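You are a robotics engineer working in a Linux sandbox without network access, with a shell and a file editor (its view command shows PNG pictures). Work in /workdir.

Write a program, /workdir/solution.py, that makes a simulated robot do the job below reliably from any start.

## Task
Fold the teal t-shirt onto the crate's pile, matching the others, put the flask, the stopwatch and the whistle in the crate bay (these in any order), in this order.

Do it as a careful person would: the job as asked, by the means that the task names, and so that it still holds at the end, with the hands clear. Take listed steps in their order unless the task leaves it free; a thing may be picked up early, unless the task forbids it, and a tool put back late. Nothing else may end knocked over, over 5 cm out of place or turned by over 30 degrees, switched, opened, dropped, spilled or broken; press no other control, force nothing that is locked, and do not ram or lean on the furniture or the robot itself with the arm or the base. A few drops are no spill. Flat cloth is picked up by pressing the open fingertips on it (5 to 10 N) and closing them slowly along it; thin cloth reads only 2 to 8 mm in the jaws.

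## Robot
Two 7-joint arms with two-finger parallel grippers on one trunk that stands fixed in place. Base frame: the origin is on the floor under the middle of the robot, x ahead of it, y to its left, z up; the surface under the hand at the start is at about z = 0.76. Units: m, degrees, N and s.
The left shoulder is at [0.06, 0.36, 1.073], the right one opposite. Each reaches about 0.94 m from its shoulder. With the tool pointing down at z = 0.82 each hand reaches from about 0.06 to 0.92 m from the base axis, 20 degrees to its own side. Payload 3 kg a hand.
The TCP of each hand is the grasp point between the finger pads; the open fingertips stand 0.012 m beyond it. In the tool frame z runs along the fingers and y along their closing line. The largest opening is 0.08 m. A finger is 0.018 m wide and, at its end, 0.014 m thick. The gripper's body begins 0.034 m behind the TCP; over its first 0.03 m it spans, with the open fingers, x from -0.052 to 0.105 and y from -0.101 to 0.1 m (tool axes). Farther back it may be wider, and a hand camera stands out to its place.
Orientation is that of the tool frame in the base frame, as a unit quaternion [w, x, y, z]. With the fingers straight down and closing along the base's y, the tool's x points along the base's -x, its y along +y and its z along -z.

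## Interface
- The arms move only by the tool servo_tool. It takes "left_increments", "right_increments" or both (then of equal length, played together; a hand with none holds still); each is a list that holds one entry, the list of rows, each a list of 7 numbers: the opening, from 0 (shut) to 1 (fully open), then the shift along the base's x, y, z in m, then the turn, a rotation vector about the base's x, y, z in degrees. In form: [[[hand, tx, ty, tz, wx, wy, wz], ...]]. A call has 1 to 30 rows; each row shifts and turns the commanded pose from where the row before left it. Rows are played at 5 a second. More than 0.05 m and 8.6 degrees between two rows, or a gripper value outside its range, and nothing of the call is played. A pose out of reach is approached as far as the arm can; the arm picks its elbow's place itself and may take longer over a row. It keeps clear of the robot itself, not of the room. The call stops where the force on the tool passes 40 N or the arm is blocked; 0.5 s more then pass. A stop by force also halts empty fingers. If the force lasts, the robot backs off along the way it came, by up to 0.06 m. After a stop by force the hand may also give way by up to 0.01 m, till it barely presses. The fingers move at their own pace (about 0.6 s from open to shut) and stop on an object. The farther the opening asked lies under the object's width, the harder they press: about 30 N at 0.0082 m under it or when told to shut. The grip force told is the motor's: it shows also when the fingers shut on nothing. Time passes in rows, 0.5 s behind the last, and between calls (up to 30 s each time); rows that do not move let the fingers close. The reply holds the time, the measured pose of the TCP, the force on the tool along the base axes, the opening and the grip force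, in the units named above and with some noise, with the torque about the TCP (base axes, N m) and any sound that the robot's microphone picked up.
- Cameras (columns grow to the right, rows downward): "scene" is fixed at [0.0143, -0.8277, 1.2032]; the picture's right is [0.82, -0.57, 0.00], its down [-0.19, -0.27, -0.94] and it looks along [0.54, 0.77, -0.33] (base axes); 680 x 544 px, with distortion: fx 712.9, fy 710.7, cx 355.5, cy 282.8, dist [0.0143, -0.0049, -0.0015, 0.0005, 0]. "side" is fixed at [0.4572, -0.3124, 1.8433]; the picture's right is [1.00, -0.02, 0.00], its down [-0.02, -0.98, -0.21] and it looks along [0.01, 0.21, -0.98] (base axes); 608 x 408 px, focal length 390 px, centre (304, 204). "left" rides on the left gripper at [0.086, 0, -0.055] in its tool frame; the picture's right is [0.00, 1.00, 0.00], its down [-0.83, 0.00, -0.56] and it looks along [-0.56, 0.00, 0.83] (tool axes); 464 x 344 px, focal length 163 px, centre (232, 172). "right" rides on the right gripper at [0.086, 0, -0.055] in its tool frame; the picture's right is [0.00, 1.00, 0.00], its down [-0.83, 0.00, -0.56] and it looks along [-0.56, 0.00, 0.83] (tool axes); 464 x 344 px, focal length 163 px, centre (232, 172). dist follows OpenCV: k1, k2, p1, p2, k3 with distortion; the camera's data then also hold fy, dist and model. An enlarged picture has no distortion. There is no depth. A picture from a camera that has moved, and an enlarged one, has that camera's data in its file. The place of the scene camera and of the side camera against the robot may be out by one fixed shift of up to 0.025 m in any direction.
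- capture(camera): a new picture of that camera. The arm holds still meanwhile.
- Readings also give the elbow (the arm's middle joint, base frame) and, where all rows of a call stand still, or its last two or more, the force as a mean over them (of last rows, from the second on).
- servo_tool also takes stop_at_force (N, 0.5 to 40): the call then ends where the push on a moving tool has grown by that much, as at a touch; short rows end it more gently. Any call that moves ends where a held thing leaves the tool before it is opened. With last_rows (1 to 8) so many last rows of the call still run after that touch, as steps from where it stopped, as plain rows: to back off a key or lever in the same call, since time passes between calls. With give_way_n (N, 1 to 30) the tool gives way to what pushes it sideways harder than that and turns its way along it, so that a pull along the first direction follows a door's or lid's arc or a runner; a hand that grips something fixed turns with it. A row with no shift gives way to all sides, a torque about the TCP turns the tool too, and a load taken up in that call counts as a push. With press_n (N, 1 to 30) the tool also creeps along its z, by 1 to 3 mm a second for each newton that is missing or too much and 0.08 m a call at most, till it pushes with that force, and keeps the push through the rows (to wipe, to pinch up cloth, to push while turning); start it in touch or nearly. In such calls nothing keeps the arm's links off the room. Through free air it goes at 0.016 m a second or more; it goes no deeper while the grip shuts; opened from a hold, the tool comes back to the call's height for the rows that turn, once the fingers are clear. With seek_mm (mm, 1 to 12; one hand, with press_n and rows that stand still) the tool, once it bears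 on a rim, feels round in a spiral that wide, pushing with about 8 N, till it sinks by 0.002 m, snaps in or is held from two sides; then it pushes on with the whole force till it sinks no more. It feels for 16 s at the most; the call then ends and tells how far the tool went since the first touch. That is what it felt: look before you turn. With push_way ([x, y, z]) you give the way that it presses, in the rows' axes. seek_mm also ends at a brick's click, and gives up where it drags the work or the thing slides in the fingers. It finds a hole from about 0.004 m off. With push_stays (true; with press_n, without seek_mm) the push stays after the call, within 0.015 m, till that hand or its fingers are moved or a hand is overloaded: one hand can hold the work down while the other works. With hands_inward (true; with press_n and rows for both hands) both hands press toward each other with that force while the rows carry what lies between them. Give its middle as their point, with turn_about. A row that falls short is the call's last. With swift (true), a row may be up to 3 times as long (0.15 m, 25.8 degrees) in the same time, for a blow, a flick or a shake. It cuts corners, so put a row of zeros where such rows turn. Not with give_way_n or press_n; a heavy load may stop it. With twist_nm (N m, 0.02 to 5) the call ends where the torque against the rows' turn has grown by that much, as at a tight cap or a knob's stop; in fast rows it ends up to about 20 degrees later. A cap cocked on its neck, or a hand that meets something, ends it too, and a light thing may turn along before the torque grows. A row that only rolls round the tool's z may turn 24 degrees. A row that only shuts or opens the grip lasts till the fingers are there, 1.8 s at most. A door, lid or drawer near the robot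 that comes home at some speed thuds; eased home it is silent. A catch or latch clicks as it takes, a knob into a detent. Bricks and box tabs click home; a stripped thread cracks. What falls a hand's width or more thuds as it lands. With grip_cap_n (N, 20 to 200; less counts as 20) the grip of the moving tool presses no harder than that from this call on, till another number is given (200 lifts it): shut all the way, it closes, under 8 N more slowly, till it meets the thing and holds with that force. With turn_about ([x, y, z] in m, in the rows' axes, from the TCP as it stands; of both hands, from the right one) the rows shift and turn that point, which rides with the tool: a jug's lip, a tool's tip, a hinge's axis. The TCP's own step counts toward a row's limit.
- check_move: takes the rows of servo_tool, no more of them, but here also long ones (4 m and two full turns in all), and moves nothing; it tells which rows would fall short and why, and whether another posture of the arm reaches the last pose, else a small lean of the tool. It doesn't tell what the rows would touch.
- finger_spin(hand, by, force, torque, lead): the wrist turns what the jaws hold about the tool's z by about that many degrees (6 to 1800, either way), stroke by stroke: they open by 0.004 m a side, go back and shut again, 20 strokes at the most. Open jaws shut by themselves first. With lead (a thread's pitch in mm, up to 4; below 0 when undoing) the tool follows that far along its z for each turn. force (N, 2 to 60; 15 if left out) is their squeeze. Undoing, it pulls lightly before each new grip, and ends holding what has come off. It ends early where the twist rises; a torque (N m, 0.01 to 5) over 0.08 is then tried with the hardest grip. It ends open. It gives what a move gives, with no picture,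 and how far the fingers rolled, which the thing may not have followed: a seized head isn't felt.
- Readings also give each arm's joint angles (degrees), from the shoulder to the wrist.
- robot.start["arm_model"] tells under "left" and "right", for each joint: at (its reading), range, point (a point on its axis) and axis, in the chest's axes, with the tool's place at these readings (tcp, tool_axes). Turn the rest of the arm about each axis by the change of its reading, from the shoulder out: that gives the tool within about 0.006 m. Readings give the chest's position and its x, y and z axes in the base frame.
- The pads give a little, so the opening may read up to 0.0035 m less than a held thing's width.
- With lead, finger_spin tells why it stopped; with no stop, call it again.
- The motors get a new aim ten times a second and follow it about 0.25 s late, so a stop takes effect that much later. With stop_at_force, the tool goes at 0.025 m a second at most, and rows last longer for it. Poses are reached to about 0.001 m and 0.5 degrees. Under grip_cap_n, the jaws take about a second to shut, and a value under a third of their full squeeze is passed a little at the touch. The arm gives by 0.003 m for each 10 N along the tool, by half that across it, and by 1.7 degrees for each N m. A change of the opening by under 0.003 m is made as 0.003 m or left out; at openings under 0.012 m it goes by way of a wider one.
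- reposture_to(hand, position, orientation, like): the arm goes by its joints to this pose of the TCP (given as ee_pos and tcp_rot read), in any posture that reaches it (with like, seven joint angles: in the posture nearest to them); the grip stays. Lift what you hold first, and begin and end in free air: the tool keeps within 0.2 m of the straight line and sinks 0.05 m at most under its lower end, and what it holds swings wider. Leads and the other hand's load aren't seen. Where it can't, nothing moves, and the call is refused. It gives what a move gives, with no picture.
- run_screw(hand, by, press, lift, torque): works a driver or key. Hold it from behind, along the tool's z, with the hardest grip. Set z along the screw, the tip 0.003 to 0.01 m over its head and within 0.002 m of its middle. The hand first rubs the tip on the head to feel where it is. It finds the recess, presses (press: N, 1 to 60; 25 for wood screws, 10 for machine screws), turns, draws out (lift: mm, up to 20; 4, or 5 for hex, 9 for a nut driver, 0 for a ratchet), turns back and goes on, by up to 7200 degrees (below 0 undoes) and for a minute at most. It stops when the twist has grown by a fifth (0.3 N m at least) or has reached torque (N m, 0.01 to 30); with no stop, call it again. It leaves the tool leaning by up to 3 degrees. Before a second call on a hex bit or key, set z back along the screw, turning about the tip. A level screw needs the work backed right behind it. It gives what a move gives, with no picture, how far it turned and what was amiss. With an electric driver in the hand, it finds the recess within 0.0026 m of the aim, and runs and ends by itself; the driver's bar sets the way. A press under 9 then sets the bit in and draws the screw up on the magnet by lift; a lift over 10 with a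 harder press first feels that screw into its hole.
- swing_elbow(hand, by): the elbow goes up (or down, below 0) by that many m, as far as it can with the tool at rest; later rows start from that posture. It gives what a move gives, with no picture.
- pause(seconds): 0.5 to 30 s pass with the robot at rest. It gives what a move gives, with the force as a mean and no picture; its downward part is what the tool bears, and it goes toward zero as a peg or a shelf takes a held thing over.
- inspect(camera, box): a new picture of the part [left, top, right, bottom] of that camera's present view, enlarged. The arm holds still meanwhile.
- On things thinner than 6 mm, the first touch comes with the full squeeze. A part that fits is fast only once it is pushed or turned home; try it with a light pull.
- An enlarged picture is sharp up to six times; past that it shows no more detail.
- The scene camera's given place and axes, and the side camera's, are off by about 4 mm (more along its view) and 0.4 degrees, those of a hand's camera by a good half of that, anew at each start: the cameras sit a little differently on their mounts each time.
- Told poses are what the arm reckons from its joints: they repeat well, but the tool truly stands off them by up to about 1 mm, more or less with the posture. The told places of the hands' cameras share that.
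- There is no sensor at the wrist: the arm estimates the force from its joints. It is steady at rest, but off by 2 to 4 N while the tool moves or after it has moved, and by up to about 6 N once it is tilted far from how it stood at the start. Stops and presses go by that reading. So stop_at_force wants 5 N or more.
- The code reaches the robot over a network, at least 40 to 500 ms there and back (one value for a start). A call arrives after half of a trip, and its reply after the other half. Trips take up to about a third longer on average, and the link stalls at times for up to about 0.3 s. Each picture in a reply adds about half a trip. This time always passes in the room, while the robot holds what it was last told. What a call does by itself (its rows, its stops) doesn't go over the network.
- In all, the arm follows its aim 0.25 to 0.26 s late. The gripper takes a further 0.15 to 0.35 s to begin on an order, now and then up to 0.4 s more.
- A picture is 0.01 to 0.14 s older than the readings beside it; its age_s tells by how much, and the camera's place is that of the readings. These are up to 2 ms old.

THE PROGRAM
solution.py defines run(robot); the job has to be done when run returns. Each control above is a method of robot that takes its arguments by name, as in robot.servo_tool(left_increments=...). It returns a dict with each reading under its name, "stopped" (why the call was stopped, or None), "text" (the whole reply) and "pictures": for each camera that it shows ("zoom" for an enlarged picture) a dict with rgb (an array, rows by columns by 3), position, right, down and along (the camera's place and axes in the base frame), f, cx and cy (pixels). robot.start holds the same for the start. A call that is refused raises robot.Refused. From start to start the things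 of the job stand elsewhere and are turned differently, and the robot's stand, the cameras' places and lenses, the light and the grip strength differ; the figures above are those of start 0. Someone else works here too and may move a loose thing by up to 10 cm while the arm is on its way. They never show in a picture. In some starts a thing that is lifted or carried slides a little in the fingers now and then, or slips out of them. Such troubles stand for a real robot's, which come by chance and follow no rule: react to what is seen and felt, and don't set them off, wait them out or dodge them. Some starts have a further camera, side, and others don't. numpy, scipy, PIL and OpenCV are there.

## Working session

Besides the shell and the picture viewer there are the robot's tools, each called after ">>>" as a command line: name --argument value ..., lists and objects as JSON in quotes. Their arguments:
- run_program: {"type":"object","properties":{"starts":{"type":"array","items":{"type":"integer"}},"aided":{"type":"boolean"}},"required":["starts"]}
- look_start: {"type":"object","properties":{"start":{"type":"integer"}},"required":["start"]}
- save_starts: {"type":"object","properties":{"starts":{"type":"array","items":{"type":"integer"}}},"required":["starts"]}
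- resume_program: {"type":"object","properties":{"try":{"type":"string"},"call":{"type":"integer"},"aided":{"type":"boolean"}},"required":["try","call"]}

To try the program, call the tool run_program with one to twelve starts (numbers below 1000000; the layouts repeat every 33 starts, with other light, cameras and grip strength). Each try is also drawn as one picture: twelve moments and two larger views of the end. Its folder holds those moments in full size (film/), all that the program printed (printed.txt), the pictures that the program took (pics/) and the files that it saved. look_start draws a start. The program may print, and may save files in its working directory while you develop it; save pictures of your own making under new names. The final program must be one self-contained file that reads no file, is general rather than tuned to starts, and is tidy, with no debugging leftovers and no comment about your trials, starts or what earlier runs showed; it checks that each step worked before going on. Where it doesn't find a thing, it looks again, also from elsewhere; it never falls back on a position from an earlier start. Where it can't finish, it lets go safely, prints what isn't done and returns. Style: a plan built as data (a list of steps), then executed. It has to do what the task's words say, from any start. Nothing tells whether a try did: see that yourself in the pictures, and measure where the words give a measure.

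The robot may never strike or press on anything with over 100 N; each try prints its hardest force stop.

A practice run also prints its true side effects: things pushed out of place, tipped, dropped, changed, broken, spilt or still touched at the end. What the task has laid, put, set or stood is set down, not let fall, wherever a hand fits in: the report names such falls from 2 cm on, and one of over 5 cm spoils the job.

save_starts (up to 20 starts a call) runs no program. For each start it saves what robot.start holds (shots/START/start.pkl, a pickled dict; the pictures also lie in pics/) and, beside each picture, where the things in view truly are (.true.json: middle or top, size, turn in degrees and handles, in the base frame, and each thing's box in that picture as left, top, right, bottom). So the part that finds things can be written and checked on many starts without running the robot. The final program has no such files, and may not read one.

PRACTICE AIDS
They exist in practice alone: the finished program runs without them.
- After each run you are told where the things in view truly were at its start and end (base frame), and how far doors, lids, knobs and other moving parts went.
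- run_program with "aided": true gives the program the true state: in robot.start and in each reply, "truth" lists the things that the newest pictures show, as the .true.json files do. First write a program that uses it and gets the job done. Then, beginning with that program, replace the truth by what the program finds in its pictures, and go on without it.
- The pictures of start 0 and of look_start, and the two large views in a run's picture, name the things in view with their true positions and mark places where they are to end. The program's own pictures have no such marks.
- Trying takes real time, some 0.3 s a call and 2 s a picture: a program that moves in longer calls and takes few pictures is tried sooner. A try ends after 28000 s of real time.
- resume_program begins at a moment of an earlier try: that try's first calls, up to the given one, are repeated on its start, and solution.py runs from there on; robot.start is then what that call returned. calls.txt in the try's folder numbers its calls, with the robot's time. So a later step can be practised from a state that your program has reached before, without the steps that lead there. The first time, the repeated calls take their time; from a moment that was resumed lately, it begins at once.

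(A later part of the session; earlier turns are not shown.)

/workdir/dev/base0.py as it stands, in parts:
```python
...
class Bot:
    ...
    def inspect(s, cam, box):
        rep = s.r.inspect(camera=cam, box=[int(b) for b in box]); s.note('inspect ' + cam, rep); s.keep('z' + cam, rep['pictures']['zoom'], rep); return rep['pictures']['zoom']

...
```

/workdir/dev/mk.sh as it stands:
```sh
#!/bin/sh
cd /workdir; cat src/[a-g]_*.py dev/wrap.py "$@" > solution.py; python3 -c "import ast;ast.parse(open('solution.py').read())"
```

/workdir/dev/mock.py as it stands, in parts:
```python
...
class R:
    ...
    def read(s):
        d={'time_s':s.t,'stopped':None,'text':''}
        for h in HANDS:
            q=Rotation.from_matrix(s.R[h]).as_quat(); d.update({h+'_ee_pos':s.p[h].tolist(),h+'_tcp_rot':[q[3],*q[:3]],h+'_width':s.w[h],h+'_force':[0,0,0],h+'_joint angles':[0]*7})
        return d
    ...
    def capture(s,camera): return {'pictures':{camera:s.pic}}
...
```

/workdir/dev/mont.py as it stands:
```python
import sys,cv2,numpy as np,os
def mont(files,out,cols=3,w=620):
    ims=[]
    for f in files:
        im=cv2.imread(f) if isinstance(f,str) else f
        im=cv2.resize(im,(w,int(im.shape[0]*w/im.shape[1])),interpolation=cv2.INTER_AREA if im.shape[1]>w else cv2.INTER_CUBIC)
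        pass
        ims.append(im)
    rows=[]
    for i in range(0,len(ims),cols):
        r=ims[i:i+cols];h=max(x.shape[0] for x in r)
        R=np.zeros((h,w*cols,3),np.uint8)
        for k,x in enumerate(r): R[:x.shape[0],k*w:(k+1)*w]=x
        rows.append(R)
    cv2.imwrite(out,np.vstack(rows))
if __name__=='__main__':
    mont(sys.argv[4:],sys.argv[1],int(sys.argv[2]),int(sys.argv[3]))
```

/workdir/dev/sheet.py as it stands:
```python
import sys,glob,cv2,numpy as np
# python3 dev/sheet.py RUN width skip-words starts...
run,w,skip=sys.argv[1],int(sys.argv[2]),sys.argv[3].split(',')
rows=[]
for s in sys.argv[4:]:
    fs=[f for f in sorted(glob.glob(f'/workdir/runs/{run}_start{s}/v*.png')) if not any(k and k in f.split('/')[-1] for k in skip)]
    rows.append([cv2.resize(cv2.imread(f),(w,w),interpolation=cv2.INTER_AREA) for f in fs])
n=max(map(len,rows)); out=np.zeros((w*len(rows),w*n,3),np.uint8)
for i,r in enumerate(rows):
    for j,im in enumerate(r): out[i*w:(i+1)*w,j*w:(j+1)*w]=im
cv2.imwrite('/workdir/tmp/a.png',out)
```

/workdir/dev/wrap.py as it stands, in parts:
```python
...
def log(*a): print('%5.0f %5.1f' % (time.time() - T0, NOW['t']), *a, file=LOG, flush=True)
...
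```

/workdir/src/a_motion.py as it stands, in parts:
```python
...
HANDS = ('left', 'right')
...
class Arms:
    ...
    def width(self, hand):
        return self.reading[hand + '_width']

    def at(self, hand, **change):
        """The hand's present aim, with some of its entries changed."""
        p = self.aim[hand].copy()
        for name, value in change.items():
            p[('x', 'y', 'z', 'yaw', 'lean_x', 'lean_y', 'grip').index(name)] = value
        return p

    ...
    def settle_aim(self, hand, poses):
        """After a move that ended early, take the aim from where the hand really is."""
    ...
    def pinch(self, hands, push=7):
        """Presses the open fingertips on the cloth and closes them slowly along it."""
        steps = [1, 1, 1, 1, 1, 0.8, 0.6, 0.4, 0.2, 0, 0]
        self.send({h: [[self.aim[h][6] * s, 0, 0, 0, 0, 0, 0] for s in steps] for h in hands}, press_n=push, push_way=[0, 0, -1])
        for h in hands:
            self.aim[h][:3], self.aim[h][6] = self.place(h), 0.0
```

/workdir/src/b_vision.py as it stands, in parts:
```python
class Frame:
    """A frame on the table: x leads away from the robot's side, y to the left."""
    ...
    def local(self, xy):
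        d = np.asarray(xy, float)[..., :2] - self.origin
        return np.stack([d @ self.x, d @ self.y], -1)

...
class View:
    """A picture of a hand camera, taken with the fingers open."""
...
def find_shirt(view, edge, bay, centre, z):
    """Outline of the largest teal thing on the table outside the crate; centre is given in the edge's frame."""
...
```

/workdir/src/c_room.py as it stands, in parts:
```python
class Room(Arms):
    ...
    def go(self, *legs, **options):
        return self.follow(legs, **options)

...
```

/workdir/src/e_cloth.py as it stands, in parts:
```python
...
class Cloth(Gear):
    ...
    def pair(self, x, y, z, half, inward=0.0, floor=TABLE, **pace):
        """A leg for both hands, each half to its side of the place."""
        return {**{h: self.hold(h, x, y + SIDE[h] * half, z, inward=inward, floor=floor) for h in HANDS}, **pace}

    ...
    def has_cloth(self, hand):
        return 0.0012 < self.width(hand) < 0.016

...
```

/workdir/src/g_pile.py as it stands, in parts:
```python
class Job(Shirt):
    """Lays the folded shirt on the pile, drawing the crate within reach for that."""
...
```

```bash
cd /workdir; python3 dev/sheet.py 015 256 survey,find_bay,search,take_sleeves 1 8 10 29 4 27;  for s in 10 29 4 27; do echo == $s; grep -E "PINCH|STOP|= |!" runs/015_start$s/log.txt | cut -c1-230; done
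```

```text
== 10
  196  27.1 PINCH right w0.0084 z0.7786 lean[0. 0.] yaw90
  398  48.2 PINCH right w0.0053 z0.7753 lean[ 0. 12.] yaw90
  615  60.0 PINCH left w0.0084 z0.7768 lean[  7. -19.] yaw-70
  648  61.5 = take_sleeves True
  782  73.7 = spread_front_up True
  970  96.2 PINCH left w0.0080 z0.7746 lean[0. 0.] yaw-90 right w0.0032 z0.7745 lean[0. 0.] yaw90
  970  96.2 = folding_place (-0.39, 0.365)
 1056 103.1 STOPPED stopped in row 27 (left hand): the held thing left the tool; the commanded pose is now the measured one {'left': [0.113, 0.042, 0.115, 0.225, 0.153, 0.0], 'right': [0.221, 0.135, 0.217, 0.359, 0.269, 0.001]} ['
 1163 112.5 = folding_place (-0.39, 0.365)
 1170 116.5 = spread_front_down False
 1225 130.6 PINCH right w0.0049 z0.7753 lean[ 0. 12.] yaw90
 1283 136.5 PINCH left w0.0024 z0.7759 lean[ -0. -12.] yaw-90
 1300 137.9 = take_sleeves True
 1420 151.2 = spread_front_up False
== 29
  133  35.5 PINCH right w0.0036 z0.7754 lean[ 0. 12.] yaw90
  373  47.7 PINCH left w0.0083 z0.7766 lean[ -0. -12.] yaw-90
  418  49.5 = take_sleeves True
  573  62.5 = spread_front_up True
  729  83.7 PINCH left w0.0071 z0.7745 lean[0. 0.] yaw-90 right w0.0034 z0.7764 lean[ 0. 24.] yaw90
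  729  83.7 = folding_place (-0.45, 0.5)
  958 101.7 = folding_place (-0.45, 0.5)
  980 107.2 = spread_front_down True
 1081 124.2 PINCH right w0.0083 z0.7747 lean[0. 0.] yaw-0
 1184 138.6 PINCH right w0.0022 z0.7746 lean[0. 0.] yaw-0
 1291 156.9 PINCH right w0.0031 z0.7746 lean[0. 0.] yaw-0
 1413 172.3 PINCH right w0.0026 z0.7743 lean[0. 0.] yaw-0
 1591 199.7 PINCH left w0.0073 z0.7751 lean[ -0. -12.] yaw-90 right w0.0032 z0.7772 lean[ 0. 26.] yaw90
 1613 201.3 STOPPED stopped in row 4 (left hand): the held thing left the tool; the commanded pose is now the measured one {'left': [0.295, 0.277, 0.212, 0.147, 0.041, 0.001], 'right': [0.465, 0.471, 0.397, 0.307, 0.177, 0.123]} [
== 4
  108  27.1 PINCH right w0.0062 z0.7762 lean[ 0. 12.] yaw90
  337  38.6 PINCH left w0.0086 z0.7754 lean[ -0. -12.] yaw-90
  382  40.5 = take_sleeves True
  555  53.2 = spread_front_up False
  617  68.3 PINCH right w0.0043 z0.7756 lean[ 0. 12.] yaw90
  767  79.1 PINCH left w0.0059 z0.7745 lean[ -0. -12.] yaw-90
  792  80.5 = take_sleeves True
  941  93.1 = spread_front_up False
== 27
  216  40.9 PINCH right w0.0078 z0.7783 lean[ 0. 16.] yaw90
  411  58.9 STOPPED short of the goal {'left': [0.06, 0.061], 'right': [0.299, 0.301]} ['left hand out of reach, approached as far as the arm can: row 16 (row 16: the arm would meet the other arm; short by 0.015 m and 2.0 degrees)
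  575  73.0 PINCH right w0.0034 z0.7756 lean[ 0. 12.] yaw90
  598  74.5 STOPPED short of the goal {'left': [0.012, 0.004], 'right': []} ['left hand out of reach, approached as far as the arm can: row 1 (row 1: the arm would meet the other arm; short by 0.043 m and 3.0 degrees)']
  624  76.2 STOPPED short of the goal {'left': [0.179, 0.159], 'right': []} ['left hand out of reach, approached as far as the arm can: row 5 (row 5: the arm would meet the other arm; short by 0.031 m and 0.0 degrees)']
  624  76.2 = take_sleeves False
  684  84.9 = spread_front_up False
  698  95.5 STOPPED short of the goal {'left': [0.061, 0.062], 'right': [0.294, 0.297]} ['left hand out of reach, approached as far as the arm can: row 16 (row 16: the arm would meet the other arm; short by 0.01 m and 1.0 degrees)
  765 103.2 PINCH right w0.0048 z0.7754 lean[ 0. 12.] yaw90
  799 105.5 STOPPED short of the goal {'left': [0.013, 0.005], 'right': []} ['left hand out of reach, approached as far as the arm can: row 1 (row 1: the arm would meet the other arm; short by 0.043 m and 3.0 degrees)']
  848 107.9 STOPPED short of the goal {'left': [0.178, 0.158], 'right': []} ['left hand out of reach, approached as far as the arm can: row 5 (row 5: the arm would meet the other arm; short by 0.023 m and 0.0 degrees)']
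  848 107.9 = take_sleeves False
  918 115.9 = spread_front_up False
```

View /workdir/tmp/a.png

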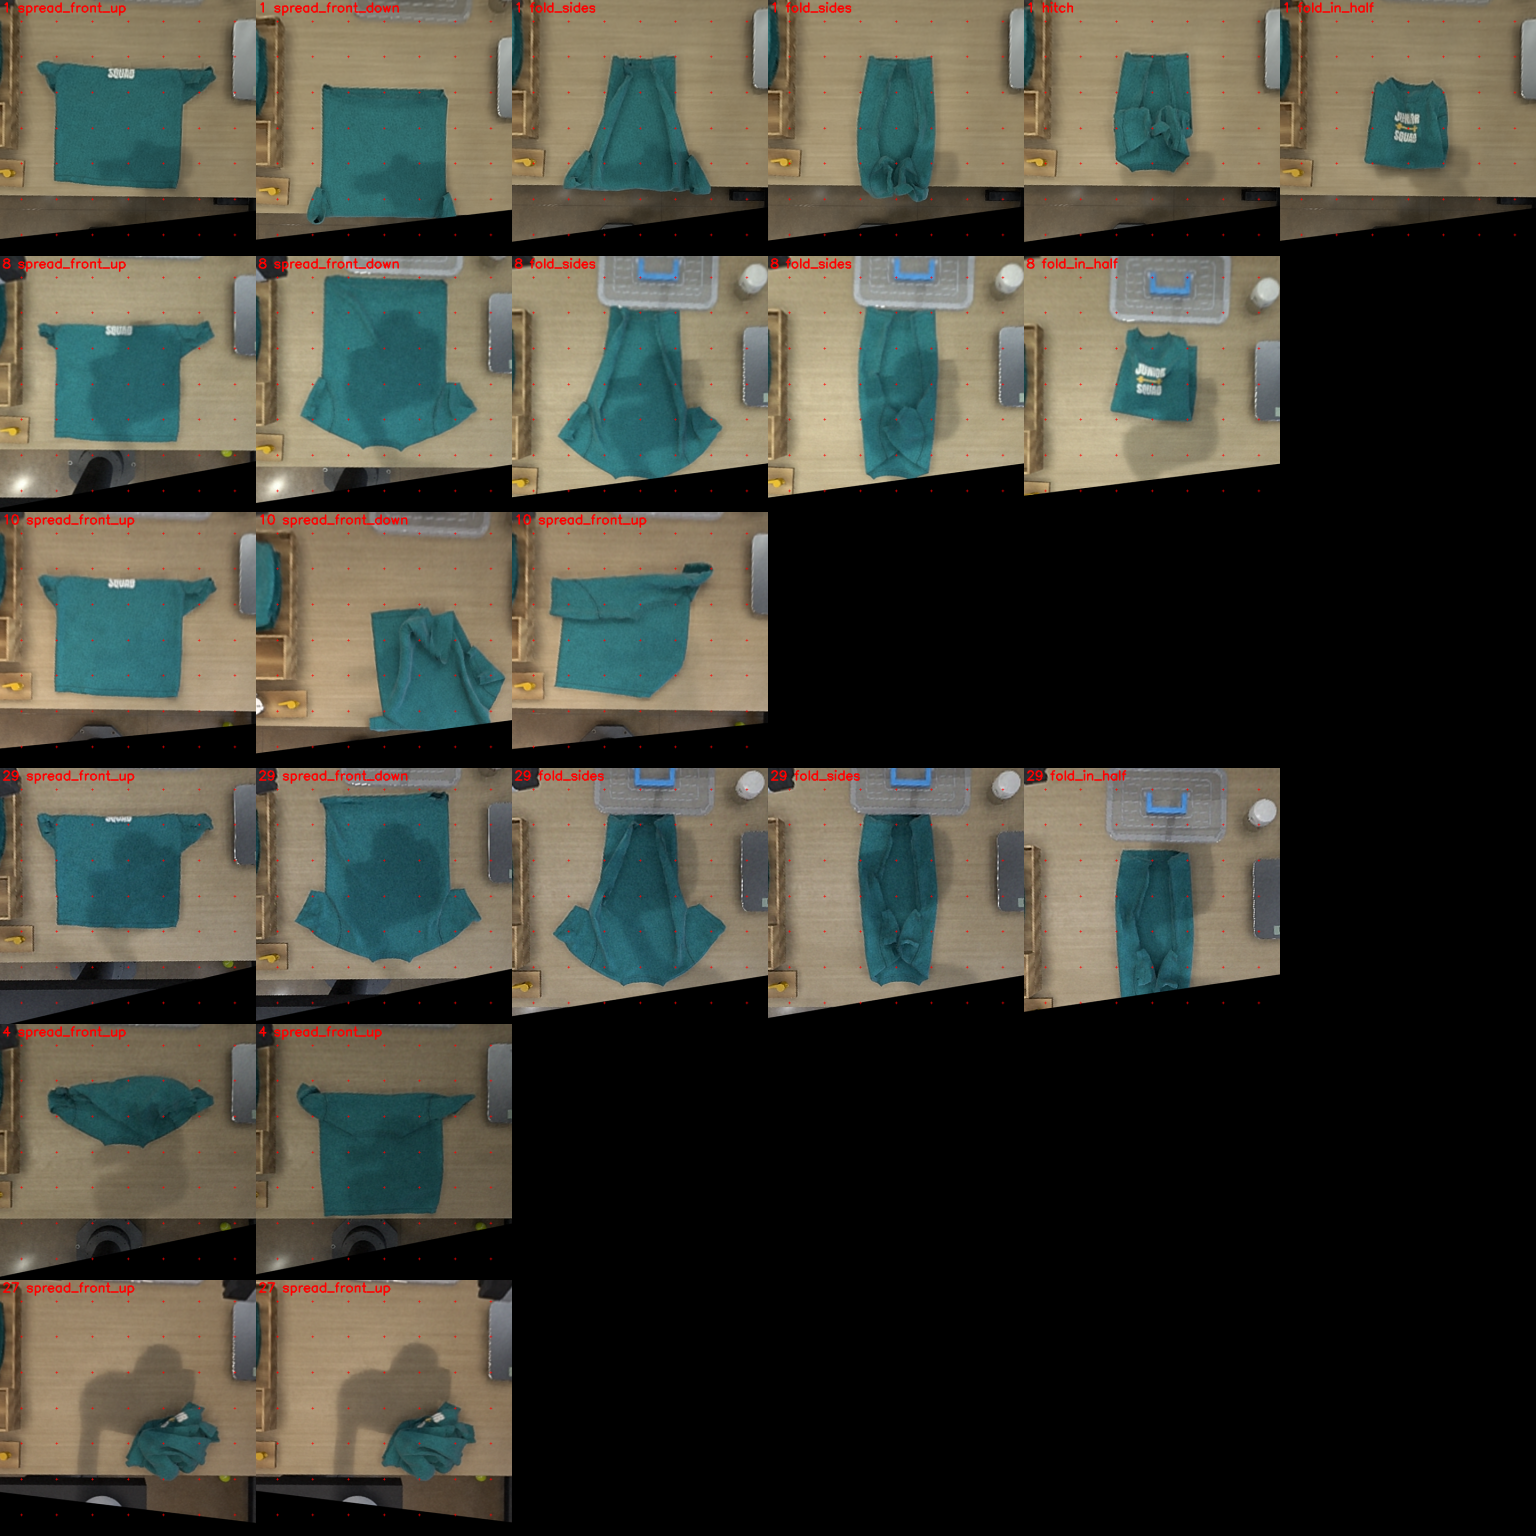

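```bash
cd /workdir && grep -B2 -A6 "PINCH left w0.0080" runs/015_start10/log.txt | cut -c1-420; grep -B3 -A5 "PINCH left w0.0073" runs/015_start29/log.txt | cut -c1-420; for s in 1 8; do echo == $s; grep -E "PINCH|STOP|SEEN" runs/015_start$s/log.txt | cut -c1-200 | tail -14; done
```

```text
  794  82.0     6  l [0.556, -0.039, 0.78] w0.0399 f[-0.5, -0.7, 0.2] j3 2 r [0.548, -0.35, 0.781] w0.0399 f[-0.3, -2.4, 0.9] j3 -1
  970  96.2     11  l [0.558, -0.039, 0.775] w0.0080 f[0.6, -0.1, 7.8] j3 2 r [0.549, -0.35, 0.774] w0.0032 f[-0.1, -0.6, 8.2] j3 -1
  970  96.2 PINCH left w0.0080 z0.7746 lean[0. 0.] yaw-90 right w0.0032 z0.7745 lean[0. 0.] yaw90
  970  96.2 > folding_place
  970  96.2 = folding_place (-0.39, 0.365)
 1056 103.1     27 stopped in row 27 (left hand): the held thing left the tool; the commanded pose is now the measured one l [0.705, -0.011, 0.825] w0.0000 f[-0.8, 0.8, -0.1] j3 2 r [0.705, -0.325, 0.827] w0.0032 f[-1.5, -0.5, 1.8] j3 0
 1056 103.1 STOPPED stopped in row 27 (left hand): the held thing left the tool; the commanded pose is now the measured one {'left': [0.113, 0.042, 0.115, 0.225, 0.153, 0.0], 'right': [0.221, 0.135, 0.217, 0.359, 0.269, 0.001]} ['stopped in row 27 (left hand): the held thing left the tool; the commanded pose is now the measured one']
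 1056 103.1 > bring_back
 1094 106.9     14  l [0.4, 0.459, 1.151] w0.0000 f[0.5, 0.4, -0.8] j3 -13
 1480 185.9 untwist right [16.4, -36.7, -21.3, 168.4, -1.6, 54.1, -88.5] -> [6.3, -34.9, -9.7, 168.4, 6.9, 54.4, -95.0] dur 1.5 None
 1494 190.3     6  l [0.378, -0.111, 0.783] w0.0391 f[0.2, -1.5, 1.2] j3 5 r [0.342, -0.283, 0.783] w0.0399 f[0.4, 0.1, 0.7] j3 -8
 1591 199.7     11  l [0.38, -0.112, 0.775] w0.0073 f[-1.2, -0.9, 7.8] j3 5 r [0.342, -0.283, 0.777] w0.0032 f[-0.2, 0.2, 6.3] j3 -8
 1591 199.7 PINCH left w0.0073 z0.7751 lean[ -0. -12.] yaw-90 right w0.0032 z0.7772 lean[ 0. 26.] yaw90
 1613 201.3     22 stopped in row 4 (left hand): the held thing left the tool; the commanded pose is now the measured one l [0.327, -0.11, 0.817] w0.0000 f[0.2, -2.1, -0.8] j3 5 r [0.32, -0.282, 0.819] w0.0032 f[0.1, 0.9, -1.3] j3 -11
 1613 201.3 STOPPED stopped in row 4 (left hand): the held thing left the tool; the commanded pose is now the measured one {'left': [0.295, 0.277, 0.212, 0.147, 0.041, 0.001], 'right': [0.465, 0.471, 0.397, 0.307, 0.177, 0.123]} ['stopped in row 4 (left hand): the held thing left the tool; the commanded pose is now the measured one']
 1630 205.2     6  l [0.327, -0.11, 0.887] w0.0320 f[-1.2, -1.9, 0.1] j3 3 r [0.321, -0.282, 0.889] w0.0325 f[0.6, -1.3, -1.5] j3 -10
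 1638 209.9     15  l [0.4, 0.459, 1.149] w0.0320 f[-0.7, -1.5, -2.1] j3 -20 r [0.673, -0.196, 1.2] w0.0801 f[0.9, 0.6, -1.0] j3 -1
 1641 209.9 untwist left [8.5, -40.0, -19.6, 141.7, -12.7, 77.0, -3.9] -> [-17.8, -37.5, 1.2, 142.1, 0.8, 75.5, -17.1] dur 1.9 None
== 1
  517  49.6 SEEN x [0.024, 0.366] y [-0.203, -0.675] sides [[-241, -585], [-243, -589], [-243, -591], [-243, -611], [-204, -683]] print 0 
  636  64.4 PINCH left w0.0032 z0.7736 lean[0. 0.] yaw-90 right w0.0027 z0.7747 lean[0. 0.] yaw90
  798  81.3 SEEN x [-0.004, 0.35] y [-0.218, -0.612] sides [[-214, -614], [-248, -592], [-250, -592], [-250, -592], [-250, -594]] print 0 
  871  90.5 PINCH right w0.0030 z0.7770 lean[24.  0.] yaw0
 1024 108.0 PINCH right w0.0022 z0.7744 lean[0. 0.] yaw0
 1077 114.5 SEEN x [-0.004, 0.356] y [-0.218, -0.606] sides [[-218, -606], [-276, -552], [-312, -531], [-328, -518], [-340, -518]] print 0 
 1154 123.8 PINCH right w0.0025 z0.7770 lean[0. 0.] yaw0
 1246 137.1 PINCH right w0.0035 z0.7761 lean[0. 0.] yaw0
 1345 148.3 SEEN x [-0.004, 0.354] y [-0.316, -0.528] sides [[-324, -520], [-316, -528], [-316, -528], [-326, -526], [-339, -520]] print 0 
 1425 160.3 PINCH left w0.0030 z0.7776 lean[ -0. -12.] yaw-90 right w0.0035 z0.7776 lean[ 0. 12.] yaw90
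 1544 174.6 SEEN x [0.042, 0.364] y [-0.32, -0.53] sides [[-324, -516], [-320, -530], [-318, -530], [-328, -524], [-338, -522]] print 0 
 1635 189.7 PINCH left w0.0000 z0.7766 lean[ -0. -12.] yaw-90 right w0.0025 z0.7779 lean[ 0. 12.] yaw90
 1696 195.6 PINCH left w0.0035 z0.7766 lean[ -0. -12.] yaw-90
 1957 221.9 SEEN x [0.077, 0.315] y [-0.31, -0.53] sides [[-306, -526], [-312, -532], [-318, -528], [-324, -526], [-330, -518]] print 840 [0.188, -0.418]
== 8
   30  14.2 SEEN x [0.052, 0.254] y [-0.508, -0.719] sides [[-507, -672], [-510, -707], [-511, -719], [-519, -717], [-610, -687]] print 0 
  100  26.0 PINCH right w0.0038 z0.7748 lean[ 0. 12.] yaw90
  332  37.4 PINCH left w0.0081 z0.7769 lean[ -0. -12.] yaw-90
  532  50.8 SEEN x [0.03, 0.356] y [-0.205, -0.673] sides [[-241, -585], [-243, -587], [-243, -587], [-245, -595], [-203, -681]] print 0 
  670  69.3 PINCH left w0.0084 z0.7744 lean[0. 0.] yaw-90 right w0.0032 z0.7745 lean[0. 0.] yaw90
  845  85.5 SEEN x [0.066, 0.536] y [-0.232, -0.692] sides [[-310, -606], [-236, -692], [-280, -620], [-282, -622], [-284, -624]] print 0 
  899  95.3 PINCH right w0.0032 z0.7760 lean[22.  0.] yaw0
 1041 112.0 PINCH right w0.0017 z0.7741 lean[0. 0.] yaw0
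 1100 118.4 SEEN x [0.076, 0.544] y [-0.24, -0.668] sides [[-324, -592], [-235, -678], [-312, -572], [-352, -568], [-370, -562]] print 0 
 1160 126.4 PINCH right w0.0038 z0.7761 lean[0. 0.] yaw0
 1249 139.8 PINCH right w0.0029 z0.7743 lean[0. 0.] yaw0
 1317 147.7 SEEN x [0.074, 0.544] y [-0.35, -0.568] sides [[-368, -547], [-360, -560], [-350, -566], [-352, -570], [-366, -562]] print 0 
 1387 158.8 PINCH left w0.0032 z0.7758 lean[ -0. -12.] yaw-90 right w0.0041 z0.7764 lean[ 0. 12.] yaw90
 1590 180.3 SEEN x [0.272, 0.516] y [-0.346, -0.574] sides [[-344, -566], [-352, -574], [-364, -574], [-376, -574], [-385, -551]] print 1043 [0.385, -0.445]
```

```bash
cd /workdir && sed -n 26,40p runs/015_start10/calls.txt; sed -n 55,67p runs/015_start29/calls.txt; cat dev/r1.py | head -30 | cut -c1-200; ls runs/015_start10/film runs/015_start10/pics | head -40 | tr '\n' ' '
```

```text
26 73.7 s servo_tool
27 75.3 s reposture_to
28 75.6 s capture
29 79.9 s servo_tool
30 82.0 s servo_tool
31 96.2 s servo_tool
32 103.1 s servo_tool
33 106.9 s servo_tool
34 110.2 s servo_tool
35 112.5 s servo_tool
36 116.5 s servo_tool
37 116.9 s capture
38 118.8 s servo_tool
39 119.2 s capture
40 123.7 s servo_tool
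55 175.3 s servo_tool
56 177.4 s servo_tool
57 180.3 s servo_tool
58 180.8 s capture
59 185.9 s servo_tool
60 187.4 s reposture_to
61 190.3 s servo_tool
62 199.7 s servo_tool
63 201.3 s servo_tool
64 205.2 s servo_tool
65 209.9 s servo_tool
66 211.8 s reposture_to
67 212.3 s capture
def resumed(robot, pkl):
    x = X.__new__(X); Arms.__init__(x, robot); x.t0 = time.time(); x.n = 0; x.f = open('log.txt', 'w')
    d = pickle.load(open(pkl, 'rb')); x.T = d['T']; x.pic = d['pic']
    bay = x.T['crate bay']; x.o = np.array(bay['top'][:2]); x.yaw = bay['yaw'] + 90; x.ex, x.ey = direction(x.yaw), direction(x.yaw + 90)
    for h in HANDS: x.settle_aim(h, [x.at(h, grip=min(1, x.width(h) / 0.08))])
    return x
def variant():
    q = open('/workdir/tmp/queue').read().split(); open('/workdir/tmp/queue', 'w').write(' '.join(q[1:])); return q[0]
def carry_two(x, Q, half=0.085):
    pile = x.B(np.array(x.T['folded teal t-shirt']['centre']))
    band = Q[Q[:, 0] < Q[:, 0].min() + 0.05]; mid = (np.percentile(band[:, 1], 1) + np.percentile(band[:, 1], 99)) / 2
    a = {h: x.W(Q[abs(Q[:, 1] - mid - s * half) < 0.01, 0].min() + 0.008, mid + s * half) for h, s in zip(HANDS, (1, -1))}
    x.go([{'left': pose(a['left'] + 0.06 * x.ey, 0.98, -90, grip=0.6), 'right': pose(a['right'] - 0.06 * x.ey, 0.98, 90, grip=0.6)}])
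    x.grab({'left': (a['left'], -90, x.ex, -12 * x.ey), 'right': (a['right'], 90, x.ex, 12 * x.ey)}, 0.6, z=0.785, push=10)
    two = lambda bx, by, z, **k: {'left': reach('left', x.W(bx, by + half), z, -90, lean=-12 * x.ey, floor=0.82), 'right': reach('right', x.W(bx, by - half), z, 90, lean=12 * x.ey, floor=0.82), **k}
    b0 = x.B(a['left'])[0]
    far = max(b for b in np.arange(-0.1, pile[0] + 0.12, 0.005) if min(slack(h, two(b, pile[1], 1.04)[h]) for h in HANDS) >= 0); x.log('far', far)
    x.go([two(b0 + 0.02, mid, 0.86, step=0.03), two(b0 + 0.06, mid, 1.0, step=0.03), two(b0 + 0.06, mid, 1.08), two(far - 0.12, pile[1], 1.08, step=0.04)])
    x.snap('scene', 'hang'); near = pile[0] - 0.114
    x.go([two(far - 0.01, pile[1], 1.06), two(far, pile[1], 1.015), two(far - 0.035, pile[1], 0.97), two(near + 0.05, pile[1], 0.885, step=0.025), two(near, pile[1], 0.84, step=0.02)])
    x.let_go(HANDS); x.overview('pile', x.W(*pile), 'left', half=0.24, zz=0.82)
def crate_test(x):
    p = x.W(0.0, -0.137); x.go([{'right': pose(p, 0.95, 0, grip=0.4)}, {'right': pose(p, 0.80, 0, grip=0.4), 'step': 0.03}])
    x.go([{'right': x.at('right', grip=0.0), 'rows': 4}])
    x.go([{'right': x.at('right', y=p[1] - 0.03), 'step': 0.005}], stop_at_force=18)
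    x.take(x.robot.capture(camera='right')); x.log(x.T['squad crate'])
    x.go([{'right': x.at('right', y=p[1]), 'step': 0.005}], stop_at_force=18); x.let_go(['right'])
def run(robot):
    x = resumed(robot, '/workdir/runs/007_start8/05_halved.pkl'); v = variant(); x.log('variant', v)
    try:
runs/015_start10/film: 00_0s.png 01_13s.png 02_27s.png 03_40s.png 04_60s.png 05_74s.png 06_80s.png 07_103s.png 08_117s.png 09_131s.png 10_146s.png 11_157s.png  runs/015_start10/pics: 000_left.json 000_left.png 000_right.json 000_right.png 000_scene.json 000_scene.png 000_side.json 000_side.png 002_left.json 002_left.png 003_right.json 003_right.png 006_left.json 006_left.png 008_right.json 008_right.png 011_right.json 011_right.png 021_right.json 021_right.png 038_right.json 038_right.png 052_right.json 052_right.png 054_right.json 
```

```bash
cd /workdir && grep -h -E "PINCH|held thing" runs/01[345]_start*/log.txt runs/009_start*/log.txt | grep -B1 "held thing" | cut -c1-150 | head -40
```

```text
 2020 181.4 PINCH left w0.0065 z0.7749 lean[0. 0.] yaw-90
 2084 184.9     24 stopped in row 13 (left hand): the held thing left the tool; the commanded pose is now the measured one l [0.324, 0.04, 1.08] w0.00
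 2084 184.9 STOPPED stopped in row 13 (left hand): the held thing left the tool; the commanded pose is now the measured one {'left': [0.242, 0.209, 0.
--
  427  54.5 PINCH left w0.0015 z0.7767 lean[-0. -0.] yaw-90
  608  64.2     13 stopped in row 7 (left hand): the held thing left the tool; the commanded pose is now the measured one l [0.53, 0.231, 0.973] w0.00
  608  64.2 STOPPED stopped in row 7 (left hand): the held thing left the tool; the commanded pose is now the measured one {'left': [0.323], 'right': 
--
  970  96.2 PINCH left w0.0080 z0.7746 lean[0. 0.] yaw-90 right w0.0032 z0.7745 lean[0. 0.] yaw90
 1056 103.1     27 stopped in row 27 (left hand): the held thing left the tool; the commanded pose is now the measured one l [0.705, -0.011, 0.825] w0
 1056 103.1 STOPPED stopped in row 27 (left hand): the held thing left the tool; the commanded pose is now the measured one {'left': [0.113, 0.042, 0.
--
 1591 199.7 PINCH left w0.0073 z0.7751 lean[ -0. -12.] yaw-90 right w0.0032 z0.7772 lean[ 0. 26.] yaw90
 1613 201.3     22 stopped in row 4 (left hand): the held thing left the tool; the commanded pose is now the measured one l [0.327, -0.11, 0.817] w0.0
 1613 201.3 STOPPED stopped in row 4 (left hand): the held thing left the tool; the commanded pose is now the measured one {'left': [0.295, 0.277, 0.2
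```

```bash
cd /workdir && cat >> dev/wrap.py <<'E'
def resumed(robot, pkl, z=0.768, yaws=(0, 0)):
    d = pickle.load(open(pkl, 'rb')); j = Job(robot); j.bay = Frame(*d['bay']); j.edge = Frame(*d['edge'])
    for h, y in zip(HANDS, yaws): j.settle_aim(h, [j.at(h, yaw=y, grip=0.0 if j.width(h) < 0.016 else min(1, j.width(h) / 0.08))])
    j.shirt = find_shirt(View(d['pic']), j.edge, j.bay, j.edge.local(d['xy']), z); NOW['stack'] = []; NOW['n'] = 50
    return j
def variant():
    q = open('/workdir/tmp/queue').read().split(); open('/workdir/tmp/queue', 'w').write(' '.join(q[1:])); log('VARIANT', q[0]); return q[0]
def snap(j, cam, tag, box=None):
    p = (j.robot.inspect(camera=cam, box=box)['pictures']['zoom'] if box else j.robot.capture(camera=cam)['pictures'][cam]); NOW['n'] += 1
    cv2.imwrite('s%02d_%s.png' % (NOW['n'], tag), p['rgb'][:, :, ::-1])
E
ls runs/015_start10/*.pkl; cat > dev/f4.py <<'E'
def run(robot):
    j = resumed(robot, '/workdir/runs/015_start10/05_spread_front_up.pkl', yaws=(-90, 90)); v = variant()
    j.aim['left'][6] = j.aim['right'][6] = 0.5
    j.pinch(HANDS, 8)
    box = [150, 220, 314, 342]
    for h in HANDS: snap(j, h, 'pinched' + h, box)
    y, hem, half = -0.39, 0.365, 0.156
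    for k, (x, z) in enumerate(((0.06, 0.83), (0.115, 1.0), (0.055, 1.27), (-0.045, 1.25), (-0.015, 0.95), (0.085, 0.85), (0.2, 0.83), (0.28, 0.82), (hem, 0.805))):
        j.go(j.pair(x, y, z, half))
        if k in (0, 2, 5, 6):
            for h in HANDS: snap(j, h, '%d%s' % (k, h), box)
            snap(j, 'scene', 'scene%d' % k)
        if not j.has_cloth('left'): break
E
echo "a" > tmp/queue; sh dev/mk.sh dev/f4.py
```

```text
runs/015_start10/01_survey.pkl
runs/015_start10/02_take_sleeves.pkl
runs/015_start10/03_take_sleeves.pkl
runs/015_start10/04_take_sleeves.pkl
runs/015_start10/05_spread_front_up.pkl
runs/015_start10/06_spread_front_down.pkl
runs/015_start10/07_take_sleeves.pkl
runs/015_start10/08_spread_front_up.pkl
```

>>> resume_program --try "015_start10" --call 30

```text
start 10: the program ran to its end; ended at 118 s after 24 calls; force stops 0; side effects: js tee is still touched; picture: runs/016_start10/film.png
truly, at the start (base frame, m): teal t-shirt middle [0.628, -0.461, 0.79], its own corners (two of the hem, then the upper outer ends) [[0.549, -0.45, 0.762], [0.62, -0.491, 0.765], [0.626, -0.548, 0.761], [0.563, -0.379, 0.761]], the middle of its top edge [0.729, -0.475, 0.769], 18% lying open; flask middle [0.561, 0.271, 0.836], turned -97.0 degrees; crate bay top [0.687, 0.22, 0.768], turned -90.0 degrees; stopwatch middle [0.564, 0.182, 0.778], turned -89.0 degrees; whistle middle [0.562, 0.092, 0.778], turned -77.0 degrees; gear board middle [0.563, 0.179, 0.764], turned -89.0 degrees; squad crate middle [0.831, 0.221, 0.787], turned -90.0 degrees; folded teal t-shirt middle [0.883, 0.225, 0.799], turned -89.0 degrees; folded teal t-shirt middle [0.881, 0.222, 0.778], turned -90.0 degrees; table box right latch middle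 [0.66, 0.645, 0.879], turned to 148.0 degrees (shut 0.0, open 150.0)
truly, at the end (base frame, m): teal t-shirt middle [0.651, -0.165, 0.763], its own corners (two of the hem, then the upper outer ends) [[0.872, -0.002, 0.799], [0.868, -0.328, 0.804], [0.519, -0.339, 0.777], [0.531, 0.073, 0.773]], the middle of its top edge [0.479, -0.164, 0.7], 83% lying open; flask middle [0.561, 0.271, 0.836], turned -97.0 degrees; crate bay top [0.687, 0.22, 0.768], turned -90.0 degrees; stopwatch middle [0.564, 0.182, 0.778], turned -89.0 degrees; whistle middle [0.562, 0.092, 0.778], turned -77.0 degrees; folded teal t-shirt middle [0.881, 0.222, 0.778], turned -90.0 degrees; folded teal t-shirt middle [0.883, 0.225, 0.799], turned -89.0 degrees; squad crate middle [0.831, 0.221, 0.787], turned -90.0 degrees; table box carry handle middle [1.137, -0.29, 0.777], turned to -0.0 degrees (shut 0.0, open 92.0); box lid middle [1.15, -0.29, 0.766], turned -92.0 degrees; kitchen scale middle [0.88, -0.61, 0.769], turned -90.0 degrees; dial middle [1.1, -0.535, 0.808], turned to 0.0 degrees (shut 0.0, open 355.0); kitchen timer middle [1.1, -0.535, 0.777], turned -90.0 degrees; kitchen scale tare button middle [0.794, -0.665, 0.779], slid to -0.0 (shut 0.0, open 0.002); gear board middle [0.563, 0.179, 0.764], turned -89.0 degrees; tumbler middle [1.065, -0.645, 0.806], turned 180.0 degrees
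truly, parts that move: table box right latch turns from 0 (shut) to 150 (open) degrees: 148 at the start, 148 to 148 on the way, 148 at the end; kitchen scale tare button slides from 0 (shut) to 2 (open) mm: -0 at the start, -0 to -0 on the way, -0 at the end; dial turns from 0 (shut) to 355 (open) degrees: 0 at the start, 0 to 0 on the way, 0 at the end; table box carry handle turns from 0 (shut) to 92 (open) degrees: -0 at the start, -0 to -0 on the way, -0 at the end
```

```bash
cd /workdir; cut -c1-190 runs/016_start10/log.txt; python3 dev/mont.py tmp/a.png 5 400 runs/016_start10/s*.png
```

```text
  525   0.0 VARIANT a
  592  91.6     11  l [0.559, -0.04, 0.775] w0.0080 f[0.1, -0.4, 8.5] j3 2 r [0.547, -0.35, 0.774] w0.0032 f[0.7, -0.5, 7.6] j3 -1
  592  91.6 PINCH left w0.0080 z0.7746 lean[ 0. -0.] yaw-90 right w0.0032 z0.7743 lean[ 0. -0.] yaw90
  611  94.0     2  l [0.562, -0.011, 0.826] w0.0080 f[-0.3, -1.1, -0.4] j3 2 r [0.564, -0.324, 0.827] w0.0032 f[-1.2, -1.1, 0.6] j3 0
  639  97.2     4  l [0.619, -0.013, 0.999] w0.0080 f[1.0, -0.3, -0.8] j3 4 r [0.619, -0.325, 1.0] w0.0032 f[-1.8, 0.9, 0.1] j3 0
  656  99.3     6  l [0.56, -0.012, 1.27] w0.0080 f[-1.2, 1.4, -0.1] j3 6 r [0.559, -0.324, 1.27] w0.0032 f[-0.3, 1.2, -0.2] j3 0
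  681 103.1     3  l [0.459, -0.013, 1.25] w0.0080 f[-0.1, 0.4, -0.2] j3 9 r [0.459, -0.325, 1.25] w0.0032 f[-1.2, 0.8, 0.8] j3 1
  696 105.4     7  l [0.489, -0.012, 0.951] w0.0080 f[0.0, 1.3, 0.4] j3 5 r [0.489, -0.324, 0.95] w0.0032 f[-3.7, 0.7, 2.2] j3 -0
  708 107.6     3  l [0.587, -0.013, 0.85] w0.0080 f[0.6, 0.5, -0.6] j3 4 r [0.589, -0.324, 0.85] w0.0032 f[0.5, -1.9, 0.4] j3 -0
  737 111.4     3  l [0.706, -0.012, 0.829] w0.0080 f[-1.4, 0.4, -0.5] j3 3 r [0.703, -0.324, 0.83] w0.0032 f[-1.3, 0.0, -1.5] j3 0
  765 115.0     2  l [0.784, -0.012, 0.82] w0.0032 f[0.4, 0.5, -0.4] j3 3 r [0.785, -0.324, 0.82] w0.0032 f[-2.7, -1.0, 0.2] j3 0
  788 117.8     5  l [0.869, -0.012, 0.806] w0.0032 f[-1.6, 1.4, -1.2] j3 3 r [0.869, -0.324, 0.804] w0.0032 f[-3.0, -1.8, 1.3] j3 0
```

View /workdir/tmp/a.png

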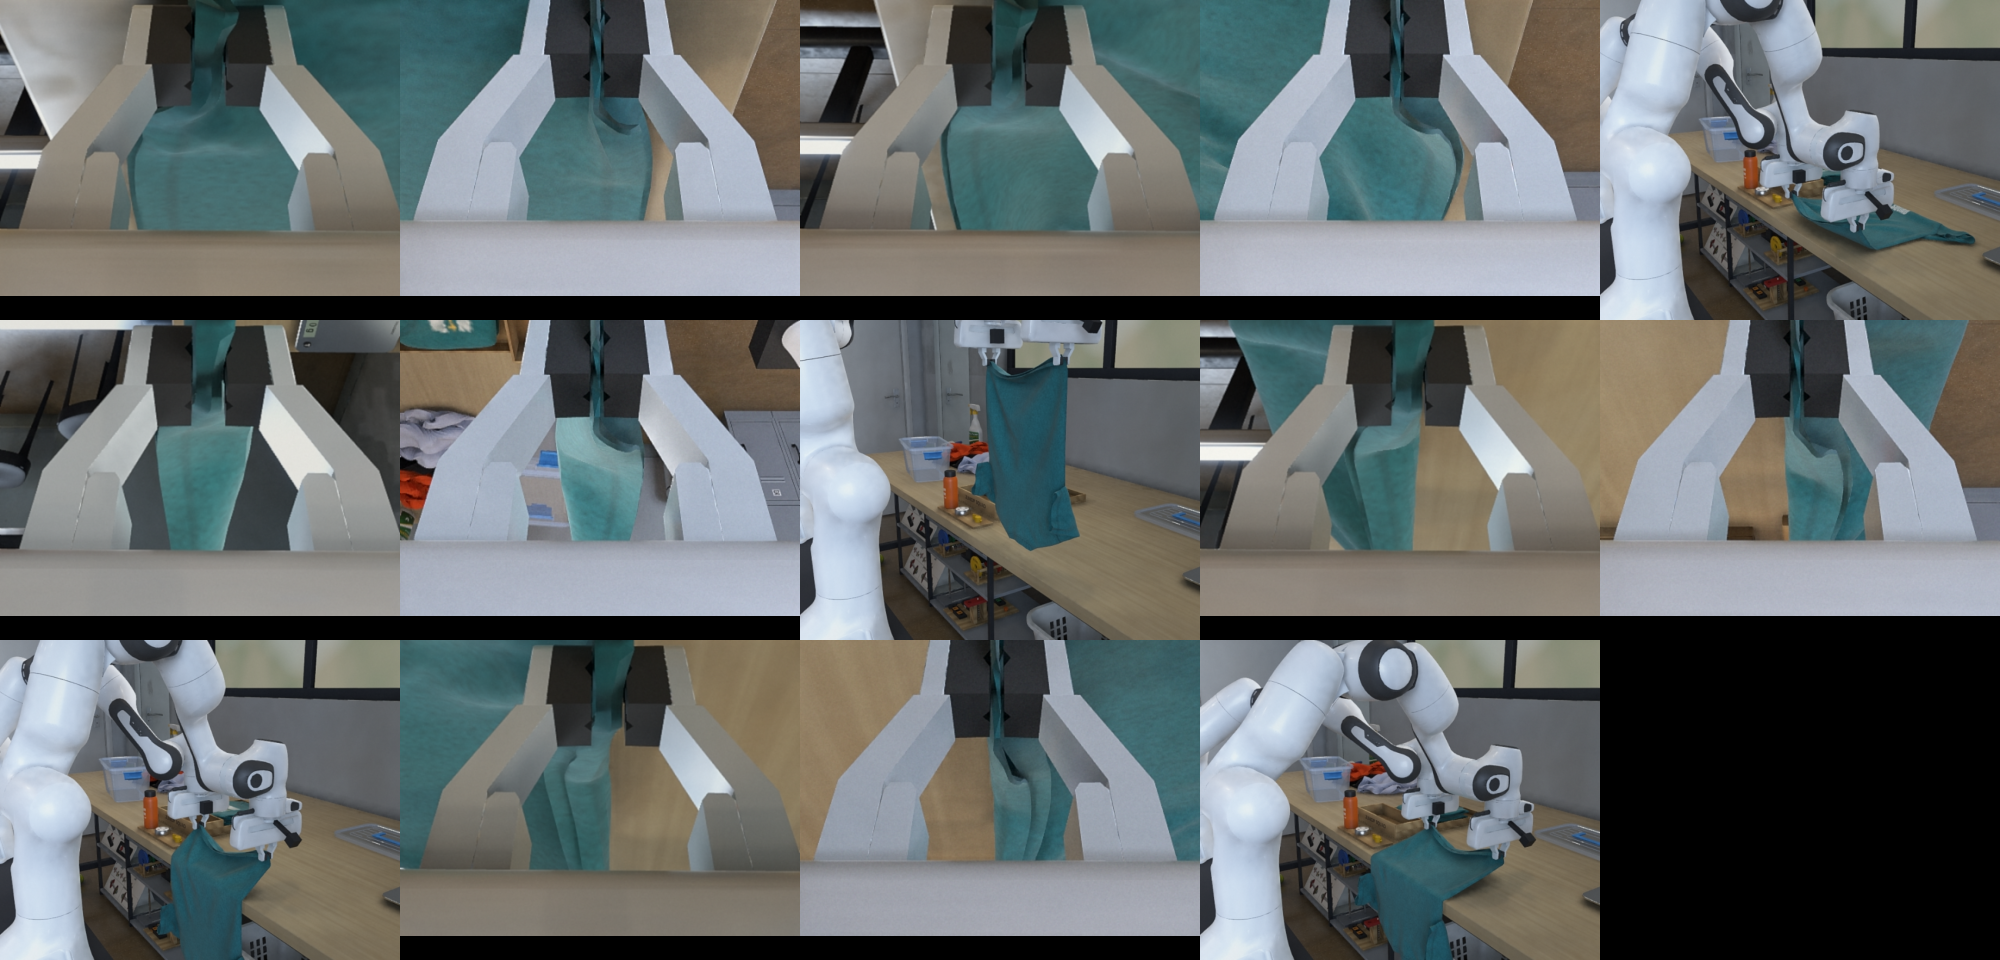

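```bash
cd /workdir && cat > dev/f4.py <<'E'
def run(robot):
    j = resumed(robot, '/workdir/runs/015_start10/05_spread_front_up.pkl', yaws=(-90, 90)); v = variant()
    dx, op, push = map(float, v.split(','))
    j.go({h: j.at(h, x=j.aim[h][0] + dx, grip=op) for h in HANDS}, {'rows': 2, **{h: j.at(h, x=j.aim[h][0] + dx, grip=op) for h in HANDS}})
    j.pinch(HANDS, push)
    box = [150, 220, 314, 342]
    for h in HANDS: snap(j, h, 'pinched' + h, box)
    for k in range(2):
        thick = [h for h in HANDS if j.width(h) > 0.006]
        if thick:
            j.go({**{h: j.at(h, grip=0.45, z=0.779) for h in thick}, 'rows': 3}); j.pinch(thick, push)
            for h in thick: snap(j, h, 'again' + h, box)
E
echo "0,0.5,8 0.006,0.62,8 0,0.65,8 -0.004,0.5,8 0.006,0.5,6" > tmp/queue; sh dev/mk.sh dev/f4.py
```

```text
(no output)
```

>>> resume_program --try "015_start10" --call 30

```text
start 10: the program ran to its end; ended at 101 s after 7 calls; force stops 0; side effects: js tee is still touched; picture: runs/017_start10/film.png
truly, at the start (base frame, m): teal t-shirt middle [0.628, -0.461, 0.79], its own corners (two of the hem, then the upper outer ends) [[0.549, -0.45, 0.762], [0.62, -0.491, 0.765], [0.626, -0.548, 0.761], [0.563, -0.379, 0.761]], the middle of its top edge [0.729, -0.475, 0.769], 18% lying open; flask middle [0.561, 0.271, 0.836], turned -97.0 degrees; crate bay top [0.687, 0.22, 0.768], turned -90.0 degrees; stopwatch middle [0.564, 0.182, 0.778], turned -89.0 degrees; whistle middle [0.562, 0.092, 0.778], turned -77.0 degrees; gear board middle [0.563, 0.179, 0.764], turned -89.0 degrees; squad crate middle [0.831, 0.221, 0.787], turned -90.0 degrees; folded teal t-shirt middle [0.883, 0.225, 0.799], turned -89.0 degrees;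 folded teal t-shirt middle [0.881, 0.222, 0.778], turned -90.0 degrees; table box right latch middle [0.66, 0.645, 0.879], turned to 148.0 degrees (shut 0.0, open 150.0)
truly, at the end (base frame, m): teal t-shirt middle [0.745, -0.202, 0.766], its own corners (two of the hem, then the upper outer ends) [[0.556, -0.026, 0.774], [0.547, -0.354, 0.774], [0.838, -0.45, 0.766], [0.851, 0.006, 0.773]], the middle of its top edge [0.718, -0.208, 0.762], 67% lying open; flask middle [0.561, 0.271, 0.836], turned -97.0 degrees; stopwatch middle [0.564, 0.182, 0.778], turned -89.0 degrees; whistle middle [0.562, 0.092, 0.778], turned -77.0 degrees; gear board middle [0.563, 0.179, 0.764], turned -89.0 degrees; squad crate middle [0.831, 0.221, 0.787], turned -90.0 degrees; kitchen scale tare button middle [0.794, -0.665, 0.779], slid to -0.0 (shut 0.0, open 0.002); folded teal t-shirt middle [0.881, 0.222, 0.778], turned -90.0 degrees; kitchen scale middle [0.88, -0.61, 0.769], turned -90.0 degrees; folded teal t-shirt middle [0.883, 0.225, 0.799], turned -89.0 degrees
truly, parts that move: table box right latch turns from 0 (shut) to 150 (open) degrees: 148 at the start, 148 to 148 on the way, 148 at the end; kitchen scale tare button slides from 0 (shut) to 2 (open) mm: -0 at the start, -0 to -0 on the way, -0 at the end
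```

>>> resume_program --try "015_start10" --call 30

```text
start 10: the program ran to its end; ended at 95 s after 4 calls; force stops 0; side effects: js tee is still touched; picture: runs/018_start10/film.png
truly, at the start (base frame, m): teal t-shirt middle [0.628, -0.461, 0.79], its own corners (two of the hem, then the upper outer ends) [[0.549, -0.45, 0.762], [0.62, -0.491, 0.765], [0.626, -0.548, 0.761], [0.563, -0.379, 0.761]], the middle of its top edge [0.729, -0.475, 0.769], 18% lying open; flask middle [0.561, 0.271, 0.836], turned -97.0 degrees; crate bay top [0.687, 0.22, 0.768], turned -90.0 degrees; stopwatch middle [0.564, 0.182, 0.778], turned -89.0 degrees; whistle middle [0.562, 0.092, 0.778], turned -77.0 degrees; gear board middle [0.563, 0.179, 0.764], turned -89.0 degrees; squad crate middle [0.831, 0.221, 0.787], turned -90.0 degrees; folded teal t-shirt middle [0.883, 0.225, 0.799], turned -89.0 degrees; folded teal t-shirt middle [0.881, 0.222, 0.778], turned -90.0 degrees; table box right latch middle [0.66, 0.645, 0.879], turned to 148.0 degrees (shut 0.0, open 150.0)
truly, at the end (base frame, m): teal t-shirt middle [0.743, -0.202, 0.767], its own corners (two of the hem, then the upper outer ends) [[0.556, -0.023, 0.768], [0.554, -0.358, 0.773], [0.836, -0.452, 0.766], [0.848, 0.008, 0.773]], the middle of its top edge [0.718, -0.209, 0.762], 66% lying open; flask middle [0.561, 0.271, 0.836], turned -97.0 degrees; stopwatch middle [0.564, 0.182, 0.778], turned -89.0 degrees; whistle middle [0.562, 0.092, 0.778], turned -77.0 degrees; gear board middle [0.563, 0.179, 0.764], turned -89.0 degrees; squad crate middle [0.831, 0.221, 0.787], turned -90.0 degrees; kitchen scale tare button middle [0.794, -0.665, 0.779], slid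 to -0.0 (shut 0.0, open 0.002); folded teal t-shirt middle [0.881, 0.222, 0.778], turned -90.0 degrees; kitchen scale middle [0.88, -0.61, 0.769], turned -90.0 degrees; folded teal t-shirt middle [0.883, 0.225, 0.799], turned -89.0 degrees
truly, parts that move: table box right latch turns from 0 (shut) to 150 (open) degrees: 148 at the start, 148 to 148 on the way, 148 at the end; kitchen scale tare button slides from 0 (shut) to 2 (open) mm: -0 at the start, -0 to -0 on the way, -0 at the end
```

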